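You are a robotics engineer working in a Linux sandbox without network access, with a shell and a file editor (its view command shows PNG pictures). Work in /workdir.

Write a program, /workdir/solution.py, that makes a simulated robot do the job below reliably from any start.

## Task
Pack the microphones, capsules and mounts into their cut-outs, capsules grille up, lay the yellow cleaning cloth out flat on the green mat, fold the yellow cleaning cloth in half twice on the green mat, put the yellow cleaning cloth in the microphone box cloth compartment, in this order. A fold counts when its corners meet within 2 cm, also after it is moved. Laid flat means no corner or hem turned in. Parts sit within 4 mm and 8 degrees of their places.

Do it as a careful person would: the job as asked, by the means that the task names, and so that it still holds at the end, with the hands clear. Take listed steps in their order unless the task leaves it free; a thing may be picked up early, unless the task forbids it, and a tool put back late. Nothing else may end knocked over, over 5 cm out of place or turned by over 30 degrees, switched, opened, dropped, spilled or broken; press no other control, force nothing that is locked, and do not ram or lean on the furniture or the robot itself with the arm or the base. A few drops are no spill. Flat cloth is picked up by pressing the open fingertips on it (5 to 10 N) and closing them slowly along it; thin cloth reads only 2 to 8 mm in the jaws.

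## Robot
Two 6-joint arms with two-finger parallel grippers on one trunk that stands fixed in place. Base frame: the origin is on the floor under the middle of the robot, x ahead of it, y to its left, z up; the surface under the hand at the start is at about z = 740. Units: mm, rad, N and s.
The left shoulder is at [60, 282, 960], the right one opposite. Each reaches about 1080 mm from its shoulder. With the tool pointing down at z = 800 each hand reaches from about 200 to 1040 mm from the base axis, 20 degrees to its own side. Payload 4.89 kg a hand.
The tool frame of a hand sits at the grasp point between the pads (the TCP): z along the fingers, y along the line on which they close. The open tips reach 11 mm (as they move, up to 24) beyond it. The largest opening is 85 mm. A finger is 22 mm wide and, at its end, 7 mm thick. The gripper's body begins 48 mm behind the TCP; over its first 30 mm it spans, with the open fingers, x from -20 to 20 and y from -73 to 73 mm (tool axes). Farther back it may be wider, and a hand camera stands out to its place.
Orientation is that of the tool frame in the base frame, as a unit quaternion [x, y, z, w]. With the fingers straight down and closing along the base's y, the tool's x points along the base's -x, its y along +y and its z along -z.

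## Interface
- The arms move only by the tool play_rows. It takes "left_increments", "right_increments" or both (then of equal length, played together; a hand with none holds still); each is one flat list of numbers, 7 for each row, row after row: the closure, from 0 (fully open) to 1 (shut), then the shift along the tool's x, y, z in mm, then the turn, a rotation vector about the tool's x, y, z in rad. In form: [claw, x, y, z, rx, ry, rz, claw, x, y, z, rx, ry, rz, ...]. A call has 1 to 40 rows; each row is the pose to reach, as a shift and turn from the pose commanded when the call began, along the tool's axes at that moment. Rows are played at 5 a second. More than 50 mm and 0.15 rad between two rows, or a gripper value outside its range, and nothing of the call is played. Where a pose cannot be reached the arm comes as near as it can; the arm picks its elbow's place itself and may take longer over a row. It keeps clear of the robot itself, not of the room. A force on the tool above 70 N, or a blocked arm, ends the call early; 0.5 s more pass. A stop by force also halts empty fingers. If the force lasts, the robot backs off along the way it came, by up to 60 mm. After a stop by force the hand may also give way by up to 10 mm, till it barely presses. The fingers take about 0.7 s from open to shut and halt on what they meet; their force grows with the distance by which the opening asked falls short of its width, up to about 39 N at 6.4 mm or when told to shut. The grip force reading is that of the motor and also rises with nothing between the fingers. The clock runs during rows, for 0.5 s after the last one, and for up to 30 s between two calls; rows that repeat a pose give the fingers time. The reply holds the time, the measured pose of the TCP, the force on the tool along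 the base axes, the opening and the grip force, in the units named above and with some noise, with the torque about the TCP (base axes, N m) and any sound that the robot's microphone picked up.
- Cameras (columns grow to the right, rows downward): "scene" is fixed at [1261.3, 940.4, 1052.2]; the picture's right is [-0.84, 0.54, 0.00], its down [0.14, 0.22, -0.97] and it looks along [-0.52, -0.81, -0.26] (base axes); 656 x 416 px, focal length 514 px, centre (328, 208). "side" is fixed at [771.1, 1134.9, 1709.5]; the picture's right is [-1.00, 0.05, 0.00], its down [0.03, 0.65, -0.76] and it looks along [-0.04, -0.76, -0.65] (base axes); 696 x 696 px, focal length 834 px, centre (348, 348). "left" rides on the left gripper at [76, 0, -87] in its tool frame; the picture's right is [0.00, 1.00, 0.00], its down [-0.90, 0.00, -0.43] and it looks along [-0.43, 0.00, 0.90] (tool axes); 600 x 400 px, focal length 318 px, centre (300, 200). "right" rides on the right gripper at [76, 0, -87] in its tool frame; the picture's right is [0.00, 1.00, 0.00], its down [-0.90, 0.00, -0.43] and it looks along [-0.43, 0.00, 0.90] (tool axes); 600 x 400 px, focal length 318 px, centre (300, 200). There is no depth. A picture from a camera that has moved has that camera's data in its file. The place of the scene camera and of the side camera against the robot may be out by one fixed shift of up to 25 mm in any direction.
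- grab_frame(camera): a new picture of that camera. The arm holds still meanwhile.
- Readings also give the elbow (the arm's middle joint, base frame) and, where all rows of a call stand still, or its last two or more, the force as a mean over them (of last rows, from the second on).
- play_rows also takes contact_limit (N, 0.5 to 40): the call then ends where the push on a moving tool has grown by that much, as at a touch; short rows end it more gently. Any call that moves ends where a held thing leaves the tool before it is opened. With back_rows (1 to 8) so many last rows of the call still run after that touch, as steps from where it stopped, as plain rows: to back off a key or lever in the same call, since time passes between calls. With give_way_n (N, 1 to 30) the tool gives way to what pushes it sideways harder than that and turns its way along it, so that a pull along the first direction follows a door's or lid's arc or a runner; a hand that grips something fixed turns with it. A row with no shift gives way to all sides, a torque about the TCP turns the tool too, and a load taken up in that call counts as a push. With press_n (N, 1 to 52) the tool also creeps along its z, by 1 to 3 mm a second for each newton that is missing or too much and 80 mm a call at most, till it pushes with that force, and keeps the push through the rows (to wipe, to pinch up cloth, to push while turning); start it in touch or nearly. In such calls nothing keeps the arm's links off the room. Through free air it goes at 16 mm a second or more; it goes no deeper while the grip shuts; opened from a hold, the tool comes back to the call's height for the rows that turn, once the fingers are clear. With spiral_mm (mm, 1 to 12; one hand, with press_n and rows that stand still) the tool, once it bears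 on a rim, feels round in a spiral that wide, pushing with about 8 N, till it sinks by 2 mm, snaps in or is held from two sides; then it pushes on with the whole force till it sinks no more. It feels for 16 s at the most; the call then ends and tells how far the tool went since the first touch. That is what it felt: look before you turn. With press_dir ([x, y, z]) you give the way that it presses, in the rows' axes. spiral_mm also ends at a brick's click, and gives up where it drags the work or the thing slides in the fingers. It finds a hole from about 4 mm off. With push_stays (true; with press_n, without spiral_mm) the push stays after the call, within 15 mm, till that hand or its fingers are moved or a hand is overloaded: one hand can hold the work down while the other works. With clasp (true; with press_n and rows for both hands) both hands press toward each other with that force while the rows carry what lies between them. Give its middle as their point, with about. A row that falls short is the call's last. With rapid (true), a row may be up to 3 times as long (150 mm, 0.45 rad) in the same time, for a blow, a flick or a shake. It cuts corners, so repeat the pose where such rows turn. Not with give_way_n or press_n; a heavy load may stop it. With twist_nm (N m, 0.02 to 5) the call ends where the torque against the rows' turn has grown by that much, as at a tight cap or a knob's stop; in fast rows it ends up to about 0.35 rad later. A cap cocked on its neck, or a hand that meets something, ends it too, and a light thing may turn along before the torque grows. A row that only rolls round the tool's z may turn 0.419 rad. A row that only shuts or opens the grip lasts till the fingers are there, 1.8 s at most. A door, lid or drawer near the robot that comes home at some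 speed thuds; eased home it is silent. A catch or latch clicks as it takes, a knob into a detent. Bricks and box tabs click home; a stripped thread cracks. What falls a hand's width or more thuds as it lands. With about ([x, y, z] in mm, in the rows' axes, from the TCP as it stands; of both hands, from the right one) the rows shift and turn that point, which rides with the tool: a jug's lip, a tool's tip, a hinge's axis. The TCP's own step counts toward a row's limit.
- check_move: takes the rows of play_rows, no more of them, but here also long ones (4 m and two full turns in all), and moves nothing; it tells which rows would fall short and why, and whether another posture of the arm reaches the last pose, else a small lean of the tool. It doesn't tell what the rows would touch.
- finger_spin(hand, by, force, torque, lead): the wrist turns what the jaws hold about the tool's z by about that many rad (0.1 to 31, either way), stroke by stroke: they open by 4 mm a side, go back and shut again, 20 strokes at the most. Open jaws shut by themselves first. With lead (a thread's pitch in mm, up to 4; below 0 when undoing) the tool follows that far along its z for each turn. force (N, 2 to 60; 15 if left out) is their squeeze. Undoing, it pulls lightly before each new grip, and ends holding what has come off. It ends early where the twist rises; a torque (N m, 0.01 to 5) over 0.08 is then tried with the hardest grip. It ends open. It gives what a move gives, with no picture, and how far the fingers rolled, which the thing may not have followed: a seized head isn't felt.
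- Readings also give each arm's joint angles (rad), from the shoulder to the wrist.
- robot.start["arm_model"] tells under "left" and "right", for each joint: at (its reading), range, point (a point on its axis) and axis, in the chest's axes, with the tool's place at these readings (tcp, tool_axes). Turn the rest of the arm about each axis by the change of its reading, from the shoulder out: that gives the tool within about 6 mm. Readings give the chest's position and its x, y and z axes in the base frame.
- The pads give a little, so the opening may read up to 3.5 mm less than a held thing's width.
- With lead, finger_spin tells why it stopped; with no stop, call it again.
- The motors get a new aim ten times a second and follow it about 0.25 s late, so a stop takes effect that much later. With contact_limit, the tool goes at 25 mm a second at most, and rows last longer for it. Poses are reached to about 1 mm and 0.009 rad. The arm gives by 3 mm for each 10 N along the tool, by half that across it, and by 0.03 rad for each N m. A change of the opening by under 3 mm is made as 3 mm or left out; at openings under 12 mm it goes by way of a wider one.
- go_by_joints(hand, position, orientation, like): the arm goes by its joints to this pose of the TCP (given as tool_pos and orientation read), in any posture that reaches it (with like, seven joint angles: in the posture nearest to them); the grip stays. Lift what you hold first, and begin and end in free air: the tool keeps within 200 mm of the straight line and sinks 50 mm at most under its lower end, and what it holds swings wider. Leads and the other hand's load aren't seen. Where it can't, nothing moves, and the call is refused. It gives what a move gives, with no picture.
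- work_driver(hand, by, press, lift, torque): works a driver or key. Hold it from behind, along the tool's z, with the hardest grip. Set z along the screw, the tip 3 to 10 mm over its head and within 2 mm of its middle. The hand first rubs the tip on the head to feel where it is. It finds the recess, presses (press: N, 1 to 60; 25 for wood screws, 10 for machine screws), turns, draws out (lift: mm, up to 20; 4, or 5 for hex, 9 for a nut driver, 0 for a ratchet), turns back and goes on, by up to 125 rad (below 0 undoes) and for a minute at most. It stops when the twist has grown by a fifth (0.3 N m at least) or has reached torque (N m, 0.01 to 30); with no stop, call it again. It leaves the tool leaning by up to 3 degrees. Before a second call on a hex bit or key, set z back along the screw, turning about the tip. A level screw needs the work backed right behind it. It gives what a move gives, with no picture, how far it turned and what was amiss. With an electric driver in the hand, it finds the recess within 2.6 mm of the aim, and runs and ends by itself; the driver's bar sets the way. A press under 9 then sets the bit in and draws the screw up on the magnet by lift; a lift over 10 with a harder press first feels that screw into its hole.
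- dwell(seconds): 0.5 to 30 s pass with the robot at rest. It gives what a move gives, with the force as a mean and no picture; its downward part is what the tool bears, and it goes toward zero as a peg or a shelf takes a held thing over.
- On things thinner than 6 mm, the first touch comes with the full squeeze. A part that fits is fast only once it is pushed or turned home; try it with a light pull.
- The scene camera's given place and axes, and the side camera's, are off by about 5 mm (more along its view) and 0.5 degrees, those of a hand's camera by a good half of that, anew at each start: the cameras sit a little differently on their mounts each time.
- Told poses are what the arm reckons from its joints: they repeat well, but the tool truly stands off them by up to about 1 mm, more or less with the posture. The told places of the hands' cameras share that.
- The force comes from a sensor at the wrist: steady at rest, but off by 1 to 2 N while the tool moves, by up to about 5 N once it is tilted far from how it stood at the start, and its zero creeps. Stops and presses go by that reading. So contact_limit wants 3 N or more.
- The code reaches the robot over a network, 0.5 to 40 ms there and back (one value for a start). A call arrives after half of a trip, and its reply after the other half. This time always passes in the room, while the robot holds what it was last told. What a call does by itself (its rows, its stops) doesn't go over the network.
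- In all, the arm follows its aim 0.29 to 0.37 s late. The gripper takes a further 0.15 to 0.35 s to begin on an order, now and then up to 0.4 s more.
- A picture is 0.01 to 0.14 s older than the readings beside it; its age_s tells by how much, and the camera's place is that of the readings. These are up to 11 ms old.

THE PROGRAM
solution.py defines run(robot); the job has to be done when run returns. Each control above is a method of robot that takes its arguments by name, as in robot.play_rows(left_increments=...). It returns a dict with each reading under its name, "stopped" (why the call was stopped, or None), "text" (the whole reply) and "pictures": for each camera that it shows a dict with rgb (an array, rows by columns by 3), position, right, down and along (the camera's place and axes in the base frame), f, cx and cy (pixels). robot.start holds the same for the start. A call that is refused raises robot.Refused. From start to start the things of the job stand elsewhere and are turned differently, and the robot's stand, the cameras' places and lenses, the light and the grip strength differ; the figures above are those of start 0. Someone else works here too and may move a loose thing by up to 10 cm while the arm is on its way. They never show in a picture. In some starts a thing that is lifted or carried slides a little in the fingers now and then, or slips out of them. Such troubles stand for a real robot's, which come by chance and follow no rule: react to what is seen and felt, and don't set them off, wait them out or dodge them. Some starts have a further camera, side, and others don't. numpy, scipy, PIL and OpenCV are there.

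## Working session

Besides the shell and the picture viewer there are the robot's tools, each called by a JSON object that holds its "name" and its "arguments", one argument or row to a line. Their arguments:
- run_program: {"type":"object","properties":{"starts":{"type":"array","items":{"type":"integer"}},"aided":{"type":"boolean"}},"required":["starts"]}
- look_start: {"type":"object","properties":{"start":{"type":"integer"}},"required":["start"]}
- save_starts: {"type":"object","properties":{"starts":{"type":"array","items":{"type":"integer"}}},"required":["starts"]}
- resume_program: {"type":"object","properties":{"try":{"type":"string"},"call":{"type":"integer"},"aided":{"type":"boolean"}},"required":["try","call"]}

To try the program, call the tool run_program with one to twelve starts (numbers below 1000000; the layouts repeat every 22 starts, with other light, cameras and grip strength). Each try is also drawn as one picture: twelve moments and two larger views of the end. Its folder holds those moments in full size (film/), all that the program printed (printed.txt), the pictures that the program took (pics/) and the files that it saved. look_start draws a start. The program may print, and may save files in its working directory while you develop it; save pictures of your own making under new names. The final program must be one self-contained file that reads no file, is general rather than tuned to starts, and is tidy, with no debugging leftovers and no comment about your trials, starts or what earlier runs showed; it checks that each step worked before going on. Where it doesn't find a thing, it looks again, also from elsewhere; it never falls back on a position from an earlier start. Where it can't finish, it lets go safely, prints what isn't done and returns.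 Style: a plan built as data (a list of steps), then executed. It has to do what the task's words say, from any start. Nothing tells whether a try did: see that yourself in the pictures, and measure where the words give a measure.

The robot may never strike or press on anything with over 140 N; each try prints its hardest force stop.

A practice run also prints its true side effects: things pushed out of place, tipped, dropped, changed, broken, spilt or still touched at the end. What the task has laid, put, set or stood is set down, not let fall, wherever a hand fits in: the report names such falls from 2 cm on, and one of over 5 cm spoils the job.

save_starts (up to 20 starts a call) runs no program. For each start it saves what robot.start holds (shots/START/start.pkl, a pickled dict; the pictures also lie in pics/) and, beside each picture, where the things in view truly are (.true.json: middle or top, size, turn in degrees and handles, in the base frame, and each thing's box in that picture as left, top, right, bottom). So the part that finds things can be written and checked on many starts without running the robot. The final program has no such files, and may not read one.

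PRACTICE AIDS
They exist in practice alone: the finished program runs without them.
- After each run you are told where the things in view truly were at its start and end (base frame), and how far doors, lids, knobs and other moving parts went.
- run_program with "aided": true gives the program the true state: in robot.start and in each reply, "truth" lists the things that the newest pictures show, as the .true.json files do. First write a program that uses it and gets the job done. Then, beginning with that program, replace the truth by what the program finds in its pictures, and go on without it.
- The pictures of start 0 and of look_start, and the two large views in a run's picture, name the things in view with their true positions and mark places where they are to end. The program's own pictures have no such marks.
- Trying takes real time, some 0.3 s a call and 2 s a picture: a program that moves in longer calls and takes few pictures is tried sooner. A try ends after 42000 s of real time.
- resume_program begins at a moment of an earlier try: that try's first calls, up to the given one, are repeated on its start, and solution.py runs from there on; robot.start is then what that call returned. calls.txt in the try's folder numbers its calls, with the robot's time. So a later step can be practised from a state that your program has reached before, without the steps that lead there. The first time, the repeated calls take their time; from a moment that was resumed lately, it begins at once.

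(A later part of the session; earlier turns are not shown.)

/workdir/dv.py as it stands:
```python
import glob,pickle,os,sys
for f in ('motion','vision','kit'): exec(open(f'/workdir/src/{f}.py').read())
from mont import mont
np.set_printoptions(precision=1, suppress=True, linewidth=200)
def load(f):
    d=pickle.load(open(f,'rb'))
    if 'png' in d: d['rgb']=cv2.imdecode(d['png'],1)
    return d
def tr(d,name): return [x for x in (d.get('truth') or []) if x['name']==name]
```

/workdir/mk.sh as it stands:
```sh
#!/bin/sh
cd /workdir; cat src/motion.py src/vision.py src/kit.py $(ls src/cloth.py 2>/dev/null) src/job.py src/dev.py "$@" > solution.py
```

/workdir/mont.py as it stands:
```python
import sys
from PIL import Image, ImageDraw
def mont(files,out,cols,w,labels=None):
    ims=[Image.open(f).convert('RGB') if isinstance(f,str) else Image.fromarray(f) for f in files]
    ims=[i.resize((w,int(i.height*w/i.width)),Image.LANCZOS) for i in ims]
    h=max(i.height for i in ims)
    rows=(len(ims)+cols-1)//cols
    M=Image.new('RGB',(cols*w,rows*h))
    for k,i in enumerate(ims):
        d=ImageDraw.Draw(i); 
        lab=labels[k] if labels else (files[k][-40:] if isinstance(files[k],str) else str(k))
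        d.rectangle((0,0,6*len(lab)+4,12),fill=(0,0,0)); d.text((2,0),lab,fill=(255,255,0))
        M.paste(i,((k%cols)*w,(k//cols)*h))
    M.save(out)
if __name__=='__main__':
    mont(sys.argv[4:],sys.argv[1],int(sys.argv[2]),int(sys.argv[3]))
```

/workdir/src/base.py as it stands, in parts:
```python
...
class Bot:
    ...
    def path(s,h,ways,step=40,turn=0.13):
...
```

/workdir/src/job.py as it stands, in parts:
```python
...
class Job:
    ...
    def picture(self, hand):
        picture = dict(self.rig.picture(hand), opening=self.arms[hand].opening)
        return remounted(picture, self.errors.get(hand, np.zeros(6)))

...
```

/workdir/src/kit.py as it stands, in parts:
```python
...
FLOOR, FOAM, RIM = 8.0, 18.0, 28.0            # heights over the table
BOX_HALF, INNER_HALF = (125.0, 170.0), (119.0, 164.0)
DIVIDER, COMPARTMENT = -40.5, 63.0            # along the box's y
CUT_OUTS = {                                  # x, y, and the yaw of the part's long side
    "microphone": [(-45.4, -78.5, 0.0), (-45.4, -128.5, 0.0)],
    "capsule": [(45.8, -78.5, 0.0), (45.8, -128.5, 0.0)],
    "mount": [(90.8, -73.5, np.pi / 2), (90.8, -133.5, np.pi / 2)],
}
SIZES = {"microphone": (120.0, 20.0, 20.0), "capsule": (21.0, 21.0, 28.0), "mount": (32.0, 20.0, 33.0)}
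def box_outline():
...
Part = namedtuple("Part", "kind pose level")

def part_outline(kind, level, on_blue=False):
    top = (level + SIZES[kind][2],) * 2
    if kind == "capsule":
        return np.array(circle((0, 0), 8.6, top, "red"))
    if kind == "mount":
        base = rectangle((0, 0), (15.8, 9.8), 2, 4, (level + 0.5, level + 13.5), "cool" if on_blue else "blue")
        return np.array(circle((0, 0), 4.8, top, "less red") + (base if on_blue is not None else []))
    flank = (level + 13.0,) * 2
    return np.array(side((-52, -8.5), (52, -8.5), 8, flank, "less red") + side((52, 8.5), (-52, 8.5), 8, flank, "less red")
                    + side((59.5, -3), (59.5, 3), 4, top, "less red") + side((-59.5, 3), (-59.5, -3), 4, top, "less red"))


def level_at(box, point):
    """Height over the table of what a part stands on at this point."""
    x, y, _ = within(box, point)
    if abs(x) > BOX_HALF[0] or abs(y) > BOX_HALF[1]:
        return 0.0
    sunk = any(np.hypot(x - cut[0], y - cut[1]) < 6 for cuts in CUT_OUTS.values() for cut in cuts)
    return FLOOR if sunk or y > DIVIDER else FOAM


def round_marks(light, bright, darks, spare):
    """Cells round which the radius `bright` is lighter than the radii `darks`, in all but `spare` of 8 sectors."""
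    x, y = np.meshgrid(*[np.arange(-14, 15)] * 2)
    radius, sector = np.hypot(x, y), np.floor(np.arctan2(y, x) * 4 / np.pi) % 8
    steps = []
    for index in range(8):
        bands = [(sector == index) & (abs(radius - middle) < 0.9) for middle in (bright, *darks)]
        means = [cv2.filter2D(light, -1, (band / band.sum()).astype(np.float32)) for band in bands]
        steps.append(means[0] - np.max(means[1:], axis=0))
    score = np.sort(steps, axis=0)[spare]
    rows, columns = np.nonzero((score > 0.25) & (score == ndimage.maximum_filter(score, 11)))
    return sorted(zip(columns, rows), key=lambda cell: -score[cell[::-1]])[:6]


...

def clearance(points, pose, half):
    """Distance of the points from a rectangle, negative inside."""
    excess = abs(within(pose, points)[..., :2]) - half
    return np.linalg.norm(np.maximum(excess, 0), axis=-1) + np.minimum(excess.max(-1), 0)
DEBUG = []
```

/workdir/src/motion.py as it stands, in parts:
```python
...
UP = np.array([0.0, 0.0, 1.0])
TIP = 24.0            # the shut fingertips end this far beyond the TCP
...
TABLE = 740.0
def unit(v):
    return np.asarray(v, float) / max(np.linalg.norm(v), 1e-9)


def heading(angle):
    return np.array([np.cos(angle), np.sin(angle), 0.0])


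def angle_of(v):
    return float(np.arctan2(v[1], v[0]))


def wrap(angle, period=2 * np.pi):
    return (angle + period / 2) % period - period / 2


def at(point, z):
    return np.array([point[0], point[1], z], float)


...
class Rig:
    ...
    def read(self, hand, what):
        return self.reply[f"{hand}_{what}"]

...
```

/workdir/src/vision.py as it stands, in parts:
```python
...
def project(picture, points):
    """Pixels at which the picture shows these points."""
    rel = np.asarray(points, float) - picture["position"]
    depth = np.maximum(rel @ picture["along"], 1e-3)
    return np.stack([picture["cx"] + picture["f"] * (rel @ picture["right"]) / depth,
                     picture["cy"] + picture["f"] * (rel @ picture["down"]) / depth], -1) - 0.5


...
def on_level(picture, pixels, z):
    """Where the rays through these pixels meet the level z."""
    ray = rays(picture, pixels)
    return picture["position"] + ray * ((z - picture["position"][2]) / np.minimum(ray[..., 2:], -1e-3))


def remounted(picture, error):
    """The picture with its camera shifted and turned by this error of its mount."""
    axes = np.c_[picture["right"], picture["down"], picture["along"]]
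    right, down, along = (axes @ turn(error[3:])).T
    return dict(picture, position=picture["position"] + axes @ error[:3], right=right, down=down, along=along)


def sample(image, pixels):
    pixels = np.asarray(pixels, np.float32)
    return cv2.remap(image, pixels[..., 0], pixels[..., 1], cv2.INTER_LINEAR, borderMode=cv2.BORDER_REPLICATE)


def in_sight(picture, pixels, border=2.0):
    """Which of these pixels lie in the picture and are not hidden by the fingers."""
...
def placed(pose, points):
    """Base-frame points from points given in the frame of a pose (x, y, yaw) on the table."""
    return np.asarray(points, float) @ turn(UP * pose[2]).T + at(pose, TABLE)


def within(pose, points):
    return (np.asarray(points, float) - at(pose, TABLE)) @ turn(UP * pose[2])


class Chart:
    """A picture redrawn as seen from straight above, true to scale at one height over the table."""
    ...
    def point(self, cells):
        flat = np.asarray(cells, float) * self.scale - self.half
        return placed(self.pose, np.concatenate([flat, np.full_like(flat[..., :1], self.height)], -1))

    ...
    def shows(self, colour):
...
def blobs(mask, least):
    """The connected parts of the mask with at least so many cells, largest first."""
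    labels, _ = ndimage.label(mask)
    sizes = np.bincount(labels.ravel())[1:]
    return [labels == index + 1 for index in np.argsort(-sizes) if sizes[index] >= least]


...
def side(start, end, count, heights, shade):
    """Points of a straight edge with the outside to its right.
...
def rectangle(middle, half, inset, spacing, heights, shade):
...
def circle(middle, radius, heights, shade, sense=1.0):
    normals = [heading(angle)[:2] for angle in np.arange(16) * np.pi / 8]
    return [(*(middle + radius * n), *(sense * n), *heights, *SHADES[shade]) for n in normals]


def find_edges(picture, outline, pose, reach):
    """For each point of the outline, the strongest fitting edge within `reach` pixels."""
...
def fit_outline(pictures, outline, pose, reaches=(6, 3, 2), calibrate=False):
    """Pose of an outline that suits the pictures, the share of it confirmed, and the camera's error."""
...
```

```bash
cd /workdir && python3 - <<'E'
s=open('src/kit.py').read()
i=s.index('def part_outline'); j=s.index('def level_at')
s=s[:i]+'''def top_outline(kind, level):
    """The edges of a part's top that show on any ground: grille, stud, or the two ends."""
    top = (level + SIZES[kind][2],) * 2
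    if kind == "capsule":
        return np.array(circle((0, 0), 8.6, top, "red"))
    if kind == "mount":
        return np.array(circle((0, 0), 4.8, top, "less red"))
    return np.array(side((59.5, -3), (59.5, 3), 6, top, "less red") + side((-59.5, 3), (-59.5, -3), 6, top, "less red"))


'''+s[j:]
i=s.index('def round_marks'); j=s.index('def clearance')
s=s[:i]+'''def round_marks(light, seen, bright, darks):
    """Cells round which the radius `bright` is lighter than the radii `darks` in most directions."""
    x, y = np.meshgrid(*[np.arange(-14, 15)] * 2)
    radius, sector = np.hypot(x, y), np.floor(np.arctan2(y, x) * 4 / np.pi) % 8
    steps = []
    for index in range(8):
        bands = [(sector == index) & (abs(radius - middle) < 0.9) for middle in (bright, *darks)]
        means = [cv2.filter2D(light, -1, (band / band.sum()).astype(np.float32)) for band in bands]
        steps.append(means[0] - np.max(means[1:], axis=0))
    score = np.sort(steps, axis=0)[1:4].mean(0) * ndimage.binary_erosion(seen, iterations=9)
    rows, columns = np.nonzero((score > 0.3) & (score == ndimage.maximum_filter(score, 11)))
    return sorted(zip(columns, rows), key=lambda cell: -score[cell[::-1]])[:6]


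def mount_pose(picture, middle, level, on_blue):
    """The pose round this stud at which the base's edges and the bright ends of the cross-bolt show best."""
    base = np.array(rectangle((0, 0), (15.8, 9.8), 2, 3, (level + 0.5, level + 13.5), "cool" if on_blue else "blue"))
    red = cv2.blur(picture["rgb"][..., 0].astype(np.float32), (5, 5))
    poses, edges, bolts = [np.r_[middle[:2], yaw] for yaw in np.arange(24) * np.pi / 24], [], []
    for pose in poses:
        points, pixels, _, _ = find_edges(picture, base, pose, 3)
        edges.append((np.linalg.norm(project(picture, placed(pose, points)) - pixels, axis=1) < 1.5).sum())
        bolts.append(sample(red, project(picture, placed(pose, [[[0, -8, level + 23], [0, 8, level + 23]]]))).min())
    pose = poses[np.argmax(np.array(edges) + (4.0 if on_blue else 30.0) * np.array(bolts) / max(max(bolts), 1.0))]
    return fit_outline([picture], np.r_[top_outline("mount", level), base], pose, (3, 2))[0] if on_blue else pose


def find_parts(picture, box):
    """The parts that the picture shows standing, or for a microphone lying, in or beside the box."""
    chart = Chart(picture, box, 290.0, FLOOR + 24.0, 1.0)
    inner = chart.seen & (abs(within(box, chart.points)[..., :2]) < INNER_HALF).all(2)
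    if inner.sum() < 1000:
        return []
    light = (chart.rgb[..., 0] / np.median(chart.rgb[..., :2][inner]) * chart.seen).astype(np.float32)
    guesses = []
    metal = (light > 1.3) & (abs(chart.hue[..., 0] - chart.hue[..., 2] - 0.02) < 0.08)
    metal = ndimage.binary_opening(ndimage.binary_closing(metal, np.ones((4, 4))), np.ones((4, 4)))
    for blob in blobs(metal, 600):
        cell, size, degrees = cv2.minAreaRect(cv2.findNonZero(blob.astype(np.uint8)))
        if 100 < max(size) < 145 and min(size) < 32:
            guesses.append(("microphone", cell, box[2] + np.radians(degrees + 90 * (size[1] > size[0]))))
    guesses += [("capsule", cell, 0.0) for cell in round_marks(light, chart.seen, 9.6, (5.5, 13.0))]
    guesses += [("mount", cell, 0.0) for cell in round_marks(light, chart.seen, 2.5, (8.0,))]
    parts = []
    for kind, cell, yaw in guesses:
        pixel = project(picture, chart.point(cell))
        level = level_at(box, on_level(picture, pixel, TABLE + FLOOR + SIZES[kind][2]))
        middle = on_level(picture, pixel, TABLE + level + SIZES[kind][2] - 5.0 * (kind == "microphone"))
        if any(clearance(middle, part.pose, np.divide(SIZES[part.kind][:2], 2)) < 6 for part in parts):
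            continue
        pose, share, _ = fit_outline([picture], top_outline(kind, level), np.r_[middle[:2], yaw], (5, 3, 2))
        if kind == "microphone":
            pose = np.r_[(middle + heading(yaw) * (heading(yaw) @ at(pose - middle, 0)))[:2], yaw]
        DEBUG.append((kind, pixel.astype(int).tolist(), float(round(share, 2))))
        if share > {"microphone": 0.45, "capsule": 0.8, "mount": 0.6}[kind]:
            if kind == "mount":
                pose = mount_pose(picture, pose, level, level == FLOOR and within(box, middle)[1] > DIVIDER)
            parts.append(Part(kind, pose, level))
    return parts


'''+s[j:]
open('src/kit.py','w').write(s)
E
cat > t3.py <<'E'
from dv import *
import time,collections
O=box_outline()
NAMES={'microphone':'pencil microphone','capsule':'microphone capsule','mount':'swivel mount'}
stat=collections.defaultdict(list); miss=collections.Counter(); out=[]
def tbox(d):
    b=tr(d,'microphone box')[0]; return np.array([*b['centre'][:2],np.radians(b['yaw'])])
def prep(r):
    c='/tmp/prep_'+os.path.basename(r)
    if os.path.exists(c): return pickle.load(open(c,'rb'))
    F=sorted(glob.glob(r+'/p[0-9]*.pkl')); P=[load(f) for f in F]; H=[f.split('_')[-1][:-4] for f in F]
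    for p,h,f in zip(P,H,F): p['opening']=85 if p['reading'][h+'_opening']>83 else 20; p['file']=f[5:-4]; p['hand']=h; del p['png']
    h=H[2]; cal=[p for p,k in list(zip(P,H))[1:10] if k==h and p['opening']==85]
    box,sh,err=fit_outline(cal,O,tbox(P[2]),(10,5,3,2),True)
    P=[remounted(p,err) for p in P[1:] if p['hand']==h]
    for p in P: p['box']=fit_outline([p],O,tbox(p),(8,4,2))[0]
    pickle.dump(P,open(c,'wb')); return P
if __name__=='__main__':
  for r in sorted(glob.glob('runs/%s'%sys.argv[1])):
    for p in prep(r):
        if p['opening']<85: continue
        b=p['box']; DEBUG.clear(); parts=find_parts(p,b); used=set()
        for kind,n in NAMES.items():
            for t in tr(p,n):
                c=np.array(t['centre']); m=[i for i,q in enumerate(parts) if q.kind==kind and np.linalg.norm(q.pose[:2]-c[:2])<10]
                ends=[c+heading(np.radians(t['yaw']+90))*s*(SIZES[kind][0]*.5+6)+UP*z for s in (1,-1) for z in (-10,15)]
                px=project(p,c); key=(kind,'seated' if within(b,c)[1]<-40 else 'loose','hover' if abs(px[0]-300)<25 and abs(px[1]-195)<25 else 'other')
                if m:
                    q=parts[m[0]]; used.add(m[0]); a=unit((c-p['position'])*[1,1,0]); e=q.pose[:2]-c[:2]
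                    if kind=='microphone': a=heading(q.pose[2]); a*=np.sign(a@(c-p['position']))
                    stat[key].append([e@a[:2],e@np.cross(UP,a)[:2],np.degrees(wrap(q.pose[2]-np.radians(t['yaw']+90),np.pi))*(kind!='capsule')])
                elif in_sight(p,project(p,ends),10).all() and (t['tilt']<10 or kind=='microphone'):
                    miss[key]+=1
                    if key[2]=='hover' or key[1]=='loose': out.append(f"{p['file']} miss {kind} {px.astype(int)} {[d for d in DEBUG if np.linalg.norm(px-d[1])<30]}")
        out+=[f"{p['file']} FALSE {q.kind} {project(p,at(q.pose,760)).astype(int)}" for i,q in enumerate(parts) if i not in used]
  print(*out[:30],sep='\n')
  for k,v in sorted(stat.items()): v=np.array(v); print(k,len(v),'miss',miss[k],v.mean(0).round(2).tolist(),v.std(0).round(2).tolist(),abs(v).max(0))
E
time python3 t3.py '010*'
```

```text
010_start0/p002_left FALSE mount [288  31]
010_start0/p002_left FALSE mount [282  57]
010_start0/p006_left miss mount [212 265] [('mount', [221, 274], 0.19)]
010_start10/p004_left miss mount [451  84] [('mount', [472, 87], 0.31)]
010_start10/p005_left miss microphone [453 271] []
010_start10/p009_left miss mount [546 178] [('mount', [571, 192], 0.5)]
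010_start10/p014_left FALSE mount [369 249]
010_start10/p021_left FALSE mount [302 264]
010_start14/p004_left FALSE mount [89 98]
010_start14/p010_left miss mount [500 102] [('mount', [518, 107], 0.44), ('mount', [492, 107], 0.69)]
010_start14/p010_left FALSE mount [471  98]
010_start14/p014_left miss mount [301 196] []
010_start14/p014_left FALSE mount [436  65]
010_start14/p017_left FALSE mount [183 173]
010_start14/p017_left FALSE mount [169  86]
010_start14/p021_left FALSE mount [185 184]
010_start14/p029_left FALSE mount [376 215]
010_start15/p002_left miss mount [325 111] [('mount', [325, 113], 0.56)]
010_start15/p003_left FALSE mount [ 69 145]
010_start15/p003_left FALSE mount [137 158]
010_start15/p005_left FALSE mount [482  87]
010_start15/p006_left miss mount [383 243] []
010_start15/p006_left miss mount [414 102] [('mount', [424, 109], 0.38)]
010_start15/p022_left FALSE mount [227 320]
010_start15/p026_left FALSE mount [352 351]
010_start15/p029_left FALSE mount [256 233]
010_start20/p017_right FALSE mount [176 161]
010_start20/p021_right miss mount [306 200] []
010_start7/p002_left FALSE mount [331 109]
010_start7/p003_left miss capsule [213 287] []
('capsule', 'loose', 'hover') 12 miss 0 [-0.21, -0.2, 0.0] [0.46, 0.83, 0.0] [1.  1.6 0. ]
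('capsule', 'loose', 'other') 47 miss 1 [0.54, 0.03, 0.0] [0.82, 0.66, 0.0] [2.4 1.5 0. ]
('capsule', 'seated', 'hover') 7 miss 0 [-0.12, 0.05, 0.0] [0.61, 0.47, 0.0] [0.9 0.7 0. ]
('capsule', 'seated', 'other') 7 miss 0 [0.07, 0.16, 0.0] [0.47, 0.39, 0.0] [1.  0.7 0. ]
('microphone', 'loose', 'hover') 11 miss 1 [0.57, -0.03, 0.21] [0.79, 0.66, 0.49] [1.3 1.2 1. ]
('microphone', 'loose', 'other') 22 miss 2 [0.53, 0.45, -0.06] [0.79, 0.84, 0.38] [1.9 2.3 0.7]
('microphone', 'seated', 'hover') 12 miss 0 [0.42, 0.31, -0.08] [0.8, 1.22, 0.54] [1.6 3.7 1. ]
('microphone', 'seated', 'other') 18 miss 2 [0.59, -0.18, -0.38] [0.96, 1.14, 0.72] [3.1 2.9 3. ]
('mount', 'loose', 'hover') 12 miss 1 [-0.05, -0.06, 0.06] [0.99, 0.56, 0.78] [2.  1.1 2.2]
('mount', 'loose', 'other') 56 miss 9 [0.05, -0.03, -0.21] [0.71, 0.68, 1.84] [1.8 1.4 7.1]
('mount', 'seated', 'hover') 11 miss 1 [-0.43, 0.18, -0.64] [1.07, 0.68, 4.31] [2.6 1.3 9. ]
('mount', 'seated', 'other') 22 miss 14 [-0.37, 0.07, -0.95] [0.88, 0.6, 2.95] [1.9 1.2 7.5]
real	1m11.049s
user	1m10.163s
sys	0m1.122s
```

```bash
cd /workdir && cat > t4.py <<'E'
from t3 import *
res=collections.defaultdict(list)
for r in sorted(glob.glob('runs/010*')):
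    for p in prep(r):
        if p['opening']<85: continue
        b=p['box']; n=int(p['file'].split('/p')[1][:3])
        for kind in NAMES:
            for t in tr(p,NAMES[kind]):
                c=np.array(t['centre']); px=project(p,c); l=within(b,c)
                if l[1]<-40 or abs(px[0]-300)>130 or not 40<px[1]<290 or n<3 or abs(tbox(p)-tbox(prep(r)[0]))[:2].max()>0: continue
                g=np.r_[c[:2],np.radians(t['yaw']+90)]
                V={'top':top_outline(kind,8)}
                if kind=='mount':
                    for sh in ('cool','blue'): V[sh]=np.array(rectangle((0,0),(15.8,9.8),2,3,(8.5,21.5),sh))
                for k,o in V.items():
                    q,sh,_=fit_outline([p],o,g,(4,3,2)); e=within(b,p['position'])
                    w=within(b,at(q,0)); tan=(w-e)[:2]/(e[2]-30)
                    res[kind,k,int(l[0]>0) if kind=='mount' else int(l[1]>90)].append([*w[:2],np.degrees(wrap(q[2]-b[2],np.pi)),sh,*tan])
for k,v in sorted(res.items()):
    v=np.array(v); o=[]
    for i in (0,1):
        f=np.polyfit(v[:,4+i],v[:,i],1); o.append('%.2f slope %.2f sd %.2f'%(f[1],f[0],np.std(v[:,i]-np.polyval(f,v[:,4+i]))))
    print(k,len(v),*o,'yaw %.1f %.1f share %.2f'%(v[:,2].mean(),v[:,2].std(),v[:,3].mean()),sep=' | ')
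E
python3 t4.py
```

```text
('capsule', 'top', 0) | 11 | 77.98 slope -0.18 sd 0.28 | 57.60 slope 0.02 sd 0.12 | yaw -22.2 84.5 share 0.94
('capsule', 'top', 1) | 5 | 78.30 slope -0.62 sd 0.07 | 115.74 slope 0.20 sd 0.12 | yaw -17.3 87.1 share 1.00
('microphone', 'top', 0) | 11 | -25.29 slope 0.14 sd 0.18 | 59.40 slope 0.18 sd 0.59 | yaw 3.8 2.3 share 0.84
('microphone', 'top', 1) | 11 | -18.30 slope -0.26 sd 0.18 | 114.55 slope -1.20 sd 0.58 | yaw -3.3 0.8 share 0.92
('mount', 'blue', 0) | 20 | -55.37 slope 0.07 sd 0.29 | 7.59 slope 0.37 sd 0.33 | yaw -4.7 1.6 share 0.68
('mount', 'blue', 1) | 18 | 29.76 slope 0.63 sd 0.27 | 7.36 slope 1.06 sd 0.64 | yaw 3.6 1.9 share 0.66
('mount', 'cool', 0) | 20 | -55.35 slope -0.05 sd 0.33 | 7.56 slope 0.42 sd 0.33 | yaw -4.3 1.3 share 0.74
('mount', 'cool', 1) | 18 | 29.86 slope 0.63 sd 0.28 | 7.53 slope 0.93 sd 0.29 | yaw 3.9 1.3 share 0.77
('mount', 'top', 0) | 20 | -55.29 slope -0.95 sd 0.41 | 7.55 slope -0.40 sd 0.39 | yaw -0.3 21.3 share 0.82
('mount', 'top', 1) | 18 | 29.77 slope -0.73 sd 0.26 | 7.49 slope -0.23 sd 0.22 | yaw -1.8 24.6 share 0.87
```

```bash
cd /workdir && python3 - <<'E'
s=open('src/kit.py').read()
i=s.index('def round_marks'); j=s.index('def mount_pose')
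s=s[:i]+'''def peaks(score, least, apart):
    rows, columns = np.nonzero((score > least) & (score == ndimage.maximum_filter(score, apart)))
    return sorted(zip(columns, rows), key=lambda cell: -score[cell[::-1]])[:6]


def rings(light):
    """Cells round which the bright ring of a capsule shows."""
    x, y = np.meshgrid(*[np.arange(-14, 15)] * 2)
    radius, sector = np.hypot(x, y), np.floor(np.arctan2(y, x) * 4 / np.pi) % 8
    steps = []
    for index in range(8):
        bands = [(sector == index) & (abs(radius - middle) < 0.9) for middle in (9.6, 5.5, 13.0)]
        ring, inside, outside = (cv2.filter2D(light, -1, (band / band.sum()).astype(np.float32)) for band in bands)
        steps.append(ring - np.maximum(inside, outside))
    return peaks(np.sort(steps, axis=0)[1:4].mean(0), 0.3, 11)


def studs(light, chart):
    """Cells at which the brass stud of a mount shows amid dark surroundings."""
    red, green, blue = np.moveaxis(chart.hue, 2, 0)
    brass = ((green - blue > 0.12) & (green - blue > 1.2 * (red - green)) & (red > green) & (light > 1.0)).astype(float)
    dark = ndimage.uniform_filter(((light < 1.25) & chart.seen).astype(float), 25)
    glow = ndimage.gaussian_filter(np.minimum(light, 2.0) + brass, 3.0)
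    return peaks(glow * (ndimage.uniform_filter(brass, 15) > 0.03) * (dark > 0.4), 1.4, 21)


'''+s[j:]
s=s.replace("round_marks(light, chart.seen, 9.6, (5.5, 13.0))","rings(light)").replace("round_marks(light, chart.seen, 2.5, (8.0,))","studs(light, chart)").replace('"mount": 0.6}','"mount": 0.4}')
open('src/kit.py','w').write(s)
E
python3 t3.py '010*'
```

```text
010_start10/p005_left miss microphone [453 271] []
010_start14/p002_left FALSE mount [347 207]
010_start14/p002_left FALSE mount [435 148]
010_start14/p003_left FALSE mount [437 154]
010_start14/p005_left FALSE mount [153 120]
010_start14/p005_left FALSE mount [285 235]
010_start14/p006_left FALSE mount [334 299]
010_start14/p009_left FALSE mount [358 171]
010_start14/p009_left FALSE mount [162  86]
010_start14/p010_left miss mount [500 102] [('mount', [516, 108], 0.38)]
010_start14/p010_left FALSE mount [542 164]
010_start14/p010_left FALSE mount [530 205]
010_start14/p010_left FALSE mount [215 129]
010_start14/p013_left FALSE mount [343 264]
010_start14/p014_left FALSE mount [371 261]
010_start14/p017_left FALSE mount [228 219]
010_start14/p018_left FALSE mount [349 331]
010_start14/p018_left FALSE mount [378 178]
010_start14/p021_left FALSE mount [227 283]
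010_start14/p021_left FALSE mount [169 136]
010_start14/p022_left FALSE mount [450 144]
010_start14/p022_left FALSE mount [148 151]
010_start14/p025_left FALSE mount [307 319]
010_start14/p026_left FALSE mount [236 207]
010_start14/p029_left FALSE mount [294 346]
010_start14/p029_left FALSE mount [221 292]
010_start14/p030_left FALSE mount [318 235]
010_start15/p002_left FALSE mount [404 105]
010_start15/p006_left miss mount [414 102] [('mount', [422, 108], 0.31)]
010_start15/p009_left FALSE mount [358 158]
('capsule', 'loose', 'hover') 12 miss 0 [-0.21, -0.2, 0.0] [0.46, 0.83, 0.0] [1.  1.6 0. ]
('capsule', 'loose', 'other') 49 miss 0 [0.52, 0.02, 0.0] [0.81, 0.65, 0.0] [2.4 1.5 0. ]
('capsule', 'seated', 'hover') 7 miss 0 [-0.12, 0.05, 0.0] [0.61, 0.47, 0.0] [0.9 0.7 0. ]
('capsule', 'seated', 'other') 7 miss 0 [0.07, 0.16, 0.0] [0.47, 0.39, 0.0] [1.  0.7 0. ]
('microphone', 'loose', 'hover') 11 miss 1 [0.57, -0.03, 0.21] [0.79, 0.66, 0.49] [1.3 1.2 1. ]
('microphone', 'loose', 'other') 22 miss 2 [0.53, 0.45, -0.06] [0.79, 0.84, 0.38] [1.9 2.3 0.7]
('microphone', 'seated', 'hover') 12 miss 0 [0.42, 0.31, -0.08] [0.8, 1.22, 0.54] [1.6 3.7 1. ]
('microphone', 'seated', 'other') 18 miss 2 [0.59, -0.18, -0.38] [0.96, 1.14, 0.72] [3.1 2.9 3. ]
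('mount', 'loose', 'hover') 13 miss 0 [-0.03, -0.12, 0.05] [0.96, 0.58, 0.76] [2.  1.1 2.3]
('mount', 'loose', 'other') 65 miss 3 [0.09, -0.09, -0.15] [0.73, 0.64, 1.78] [1.8 1.4 7.1]
('mount', 'seated', 'hover') 12 miss 0 [-0.56, 0.19, -0.46] [1.2, 0.66, 4.92] [3.1 1.2 9. ]
('mount', 'seated', 'other') 37 miss 3 [-0.34, -0.32, -2.65] [1.24, 1.4, 6.58] [ 4.5  5.4 30.5]
```

```bash
cd /workdir && python3 - <<'E'
s=open('src/kit.py').read()
s=s.replace('''    red, green, blue = np.moveaxis(chart.hue, 2, 0)
    brass = ((green - blue > 0.12) & (green - blue > 1.2 * (red - green)) & (red > green) & (light > 1.0)).astype(float)
''','''    red, green, blue = np.moveaxis(cv2.blur(chart.hue, (3, 3)), 2, 0)
    brass = ((green - blue > 0.07 + 0.8 * (red - green)) & (green - blue > 0.13) & (red > green) & (light > 1.2)).astype(float)
''').replace("brass, 15) > 0.03","brass, 15) > 0.02").replace("(dark > 0.4)","(dark > 0.5)")
open('src/kit.py','w').write(s)
E
python3 t3.py '010*' | grep -v -E "^\('(caps|micro)"
```

```text
010_start0/p002_left miss mount [322  81] []
010_start0/p002_left miss mount [302 155] []
010_start0/p005_left miss mount [259 223] []
010_start0/p006_left miss mount [212 265] [('mount', [212, 280], 0.31)]
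010_start10/p005_left miss microphone [453 271] []
010_start10/p021_left FALSE mount [302 264]
010_start14/p010_left miss mount [500 102] [('mount', [516, 108], 0.38)]
010_start14/p018_left FALSE mount [541 104]
010_start15/p006_left miss mount [414 102] [('mount', [422, 108], 0.31)]
010_start20/p005_right miss mount [400 205] []
010_start20/p005_right miss mount [296 236] []
010_start7/p006_left miss microphone [211 180] []
010_start7/p010_left miss microphone [303 197] []
010_start7/p010_left miss mount [510 105] [('mount', [533, 111], 0.38)]
('mount', 'loose', 'hover') 13 miss 0 [-0.04, -0.12, 0.05] [0.95, 0.58, 0.77] [2.  1.1 2.3]
('mount', 'loose', 'other') 58 miss 9 [0.01, -0.11, 0.37] [0.79, 0.77, 4.26] [ 2.2  3.2 29.5]
('mount', 'seated', 'hover') 12 miss 0 [0.47, 0.21, -1.08] [2.99, 0.68, 4.79] [9.8 1.2 9. ]
('mount', 'seated', 'other') 35 miss 4 [-0.27, -0.36, -2.64] [1.22, 1.44, 6.63] [ 4.5  5.4 30.5]
```

```bash
cd /workdir && python3 - <<'E'
s=open('src/kit.py').read()
i=s.index('def studs'); j=s.index('def mount_pose')
s=s[:i]+'''def studs(light, chart, compartment):
    """Cells at which the stud of a mount shows: a bright spot that is brass, or sits on black amid the blue."""
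    red, green, blue = np.moveaxis(cv2.blur(chart.hue, (3, 3)), 2, 0)
    brass = (green - blue > 0.07 + 0.8 * (red - green)) & (green - blue > 0.13) & (red > green) & (light > 1.2)
    black = compartment & (abs(blue - red) < 0.07) & (light < 0.9)
    brassy, on_black, dark = (ndimage.uniform_filter(mask.astype(float), size)
                              for mask, size in ((brass, 15), (black, 31), ((light < 1.25) & chart.seen, 25)))
    glow = ndimage.gaussian_filter(np.minimum(light, 2.2) + brass, 3.0)
    return peaks(glow * ((brassy > 0.02) | (on_black > 0.15)) * (dark > 0.5), 1.4, 21)


'''+s[j:]
s=s.replace("studs(light, chart)]","studs(light, chart, inner & (local[..., 1] > DIVIDER + 10))]").replace('"mount": 0.4}','"mount": 0.3}')
s=s.replace("    inner = chart.seen & (abs(within(box, chart.points)[..., :2]) < INNER_HALF).all(2)","    local = within(box, chart.points)\n    inner = chart.seen & (abs(local[..., :2]) < INNER_HALF).all(2)")
s=s.replace("- 0.02) < 0.08)","- 0.035) < 0.09)")
open('src/kit.py','w').write(s)
E
python3 t3.py '010*' | grep -v -E "^\('(caps)"
```

```text
010_start10/p005_left miss microphone [453 271] []
010_start10/p021_left FALSE mount [302 264]
010_start14/p018_left FALSE mount [541 104]
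('microphone', 'loose', 'hover') 12 miss 0 [0.61, 0.04, 0.26] [0.77, 0.67, 0.43] [1.3 1.2 1. ]
('microphone', 'loose', 'other') 23 miss 1 [0.51, 0.44, -0.05] [0.78, 0.82, 0.38] [1.9 2.3 0.8]
('microphone', 'seated', 'hover') 12 miss 0 [0.43, 0.21, 0.06] [0.81, 0.45, 0.45] [1.6 0.9 0.7]
('microphone', 'seated', 'other') 20 miss 1 [0.62, -0.49, -0.26] [0.92, 0.73, 0.33] [3.1 2.1 0.7]
('mount', 'loose', 'hover') 13 miss 0 [-0.03, -0.12, 0.06] [0.96, 0.58, 0.76] [2.  1.1 2.3]
('mount', 'loose', 'other') 71 miss 0 [-0.13, -0.08, 0.4] [1.12, 0.88, 7.51] [ 5.   3.4 44.6]
('mount', 'seated', 'hover') 12 miss 0 [0.47, 0.21, -1.08] [2.99, 0.68, 4.79] [9.8 1.2 9. ]
('mount', 'seated', 'other') 36 miss 4 [-0.42, -0.37, -2.81] [1.5, 1.42, 6.6] [ 5.7  5.4 30.5]
```

```bash
cd /workdir && cat > t4.py <<'E'
from t3 import *
G={'microphone':8,'capsule':13,'mount':14}
for r in sorted(glob.glob('runs/010*')):
    P=prep(r); print(r)
    if r.endswith('10'): continue
    for k,kind in enumerate(['microphone']*2+['mount']*2+['capsule']*2):
        o=[]; ps=P[4+4*k:8+4*k]
        for i,p in enumerate(ps[:3]):
            h=p['hand']; A=Rotation.from_quat(p['reading'][h+'_orientation']).as_matrix(); tip=np.array(p['reading'][h+'_tool_pos'])+TIP*A[:,2]
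            if i==1: z1=tip[2]
            lev=8 if i<2 else 8+tip[2]-z1
            q,sh,_=fit_outline([dict(p,opening=85)],top_outline(kind,lev),np.r_[tip[:2],angle_of(A[:,0])],(6,3,2))
            o.append('%s %.2f'%((A.T@at(q-tip,0))[:2],sh))
        p=ps[2]; q=ps[3]; x,y,a=CUT_OUTS[kind][1-k%2]
        b,sh,_=fit_outline([p],O,q['box'],(4,2)); d=(A.T@(placed(b,[x,y,0])-placed(q['box'],[x,y,0])))[:2]
        g=np.r_[placed(q['box'],[x,y,0])[:2],q['box'][2]+a]; s,sh2,_=fit_outline([q],top_outline(kind,8),g,(4,3,2))
        print('  ',kind[:3],*o,'| hole',d,'%.2f'%sh,'| seated',(A.T@at(s-g,0))[:2],'%.2f'%sh2)
E
python3 t4.py
```

```text
runs/010_start0
   mic [-1.  0.] 1.00 [-1.3  0.1] 0.75 [-1.1  0.1] 0.58 | hole [ 0.3 -0.1] 0.75 | seated [0.5 0. ] 1.00
   mic [-0.6  0. ] 0.92 [-1.3  0. ] 0.83 [-1.5  0. ] 0.92 | hole [-0.7 -0.8] 0.63 | seated [-1.   0.1] 1.00
   mou [-1.7 -0.8] 0.94 [-0.5 -0.1] 0.38 [0.4 1.1] 0.44 | hole [0.5 0.3] 0.76 | seated [-0.4  0.1] 0.94
   mou [-1.3 -0.3] 0.88 [ 0.3 -0.1] 0.31 [0.5 0.6] 0.50 | hole [ 0.  -0.2] 0.91 | seated [1.1 0.2] 1.00
   cap [-0.8 -0.8] 1.00 [-1.3 -0.5] 0.62 [-0.6 -0.1] 0.94 | hole [-0.1 -0. ] 0.55 | seated [ 0.4 -0.5] 1.00
   cap [-1.5 -1.7] 1.00 [-1.5 -0.3] 0.56 [-1.  -0.2] 0.62 | hole [0.3 0.1] 0.47 | seated [-0.  -0.4] 1.00
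runs/010_start10
runs/010_start14
   mic [-0.3  0. ] 0.92 [-0.9  0. ] 0.83 [-0.  0.] 0.67 | hole [-0.3  0.1] 0.84 | seated [-0.4  0. ] 1.00
   mic [-1.1 -0. ] 1.00 [-1.  0.] 0.83 [-0.6  0. ] 0.58 | hole [-0.2  0.2] 0.68 | seated [-0.5  0. ] 0.83
   mou [-0.2 -1. ] 0.88 [ 0.3 -1.5] 0.56 [0.7 0.6] 0.25 | hole [-0.1  0.1] 0.82 | seated [0.3 0.2] 0.88
   mou [ 0.7 -1.1] 1.00 [ 0.4 -0.5] 0.38 [-0.5  0.3] 0.69 | hole [-0.5 -0.2] 0.78 | seated [0.4 0. ] 0.94
   cap [ 0.7 -0.5] 1.00 [ 0.1 -0.4] 0.62 [ 1.1 -0.3] 0.75 | hole [-2.5  1.9] 0.77 | seated [-0.3  0.3] 0.06
   cap [ 2.9 -2.2] 1.00 [ 2.2 -0.3] 0.69 [2.7 0.1] 0.69 | hole [-0.8  0.2] 0.64 | seated [0.6 0.4] 1.00
runs/010_start15
   mic [-0.7  0. ] 1.00 [-0.5  0. ] 1.00 [ 2.6 -0. ] 0.50 | hole [-0.2  0. ] 0.81 | seated [0. 0.] 1.00
   mic [-1.  0.] 1.00 [-1.1  0. ] 1.00 [-0.5  0. ] 0.67 | hole [ 0.5 -0.1] 0.57 | seated [-1. -0.] 0.92
   mou [-1.5 -0.7] 1.00 [ 0.4 -0.1] 0.19 [ 0.9 -0.7] 0.50 | hole [-0.1 -0.1] 0.78 | seated [ 0.9 -0.2] 0.94
   mou [-0.5 -1.1] 0.88 [ 0.1 -0. ] 0.19 [ 0.6 -0.5] 0.38 | hole [-0.2 -0.2] 0.88 | seated [ 0.7 -0.9] 0.81
   cap [ 0.8 -1.2] 1.00 [ 0.2 -0.6] 0.62 [ 0.3 -0.6] 0.62 | hole [0.2 1. ] 0.17 | seated [0.4 0.1] 0.44
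   cap [ 4.6 -0.4] 1.00 [-0.4 -0.4] 0.62 [-0.5 -0.7] 0.62 | hole [1.7 0.1] 0.76 | seated [-3.   0.8] 0.12
runs/010_start20
   mic [ 0.4 -0.1] 0.75 [-1.6  0.1] 0.42 [-0. -0.] 0.00 | hole [-0.5  0.1] 0.82 | seated [0. 0.] 0.00
   mic [ 1.4 -0. ] 0.67 [-0.5 -0. ] 0.50 [-5.1  2.4] 0.08 | hole [-0.8  0.7] 0.74 | seated [0. 0.] 0.00
   mou [ 1.7 -0.2] 0.38 [ 1.5 -0.5] 0.38 [0. 0.] 0.00 | hole [0.4 1.3] 0.73 | seated [0. 0.] 0.00
   mou [ 0.3 -0.2] 0.38 [-2.6 -0.2] 0.50 [0. 0.] 0.00 | hole [-0.1  0.5] 0.68 | seated [0. 0.] 0.00
   cap [ 0.9 -0.5] 0.81 [-2.3  0.3] 0.12 [-1.4 -1.4] 0.06 | hole [-0.6  0.4] 0.63 | seated [0. 0.] 0.00Traceback (most recent call last):
  File "/workdir/t4.py", line 14, in <module>
    p=ps[2]; q=ps[3]; x,y,a=CUT_OUTS[kind][1-k%2]
               ~~^^^
IndexError: list index out of range
```

```bash
cd /workdir && cat > t4.py <<'E'
from t3 import *
for r in sorted(glob.glob('runs/010*')):
    P=prep(r); res=[]
    for p in P:
        if p['opening']<85: continue
        h=p['hand']; A=Rotation.from_quat(p['reading'][h+'_orientation']).as_matrix(); tcp=np.array(p['reading'][h+'_tool_pos'])
        g=cv2.GaussianBlur(p['rgb'].astype(np.float32).sum(2),(0,0),.5); o=[]
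        for s in (1,-1):
            ys=np.arange(36,49,.1); v=0
            for x in np.linspace(-8,8,9): v=v+sample(g,project(p,tcp+np.c_[np.full_like(ys,x),s*ys,np.full_like(ys,11)]@A.T)[None])[0]
            d=-np.gradient(v); o+=[ys[d.argmax()],v[0]/27]
        if min(o[1],o[3])>45: res.append([(o[0]-o[2])/2,(o[0]+o[2])/2])
    print(r,len(res),np.median(res,0).round(2).tolist(),np.std(res,0).round(2).tolist())
p=P[3]; print(p['position'],p['reading']['left_tool_pos'],p['reading']['left_orientation'])
for r in sorted(glob.glob('runs/010*'))[:2]:
  for f in sorted(glob.glob(r+'/p[0-9]*.pkl'))[2:12:3]:
    p=load(f); h='left'; A=Rotation.from_quat(p['reading'][h+'_orientation']).as_matrix(); tcp=np.array(p['reading'][h+'_tool_pos']); print((A.T@(p['position']-tcp)).round(2).tolist(),(A.T@p['right']).round(4).tolist(),p['age_s'])
E
python3 t4.py
```

```text
runs/010_start0 15 [0.1, 42.8] [0.66, 0.54]
runs/010_start10 16 [0.48, 43.3] [1.01, 0.91]
runs/010_start14 9 [-0.4, 42.7] [0.44, 0.33]
runs/010_start15 13 [-0.55, 42.65] [0.24, 0.07]
runs/010_start20 15 [-0.15, 42.85] [0.78, 1.57]
runs/010_start7 17 [0.45, 42.8] [0.99, 0.83]
[694.1 163.1 998.3] [719.2, 227.3, 905.6] [-0.549, 0.834, -0.029, -0.042]
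[76.45, 0.63, -86.53] [-0.0008, 1.0, 0.0009] 0.068
[75.73, 0.32, -86.7] [-0.0003, 1.0, 0.0007] 0.068
[75.38, 0.54, -86.54] [-0.0017, 1.0, 0.0007] 0.087
[75.63, 0.2, -86.33] [-0.0007, 1.0001, 0.0011] 0.093
[77.03, 0.03, -86.52] [0.0004, 1.0, 0.001] 0.046
[75.28, 0.53, -86.81] [0.0001, 1.0, -0.0007] 0.05
[75.77, 0.42, -86.9] [0.002, 1.0, 0.0007] 0.028
[75.66, 0.41, -86.51] [0.0017, 1.0, -0.0002] 0.037
```

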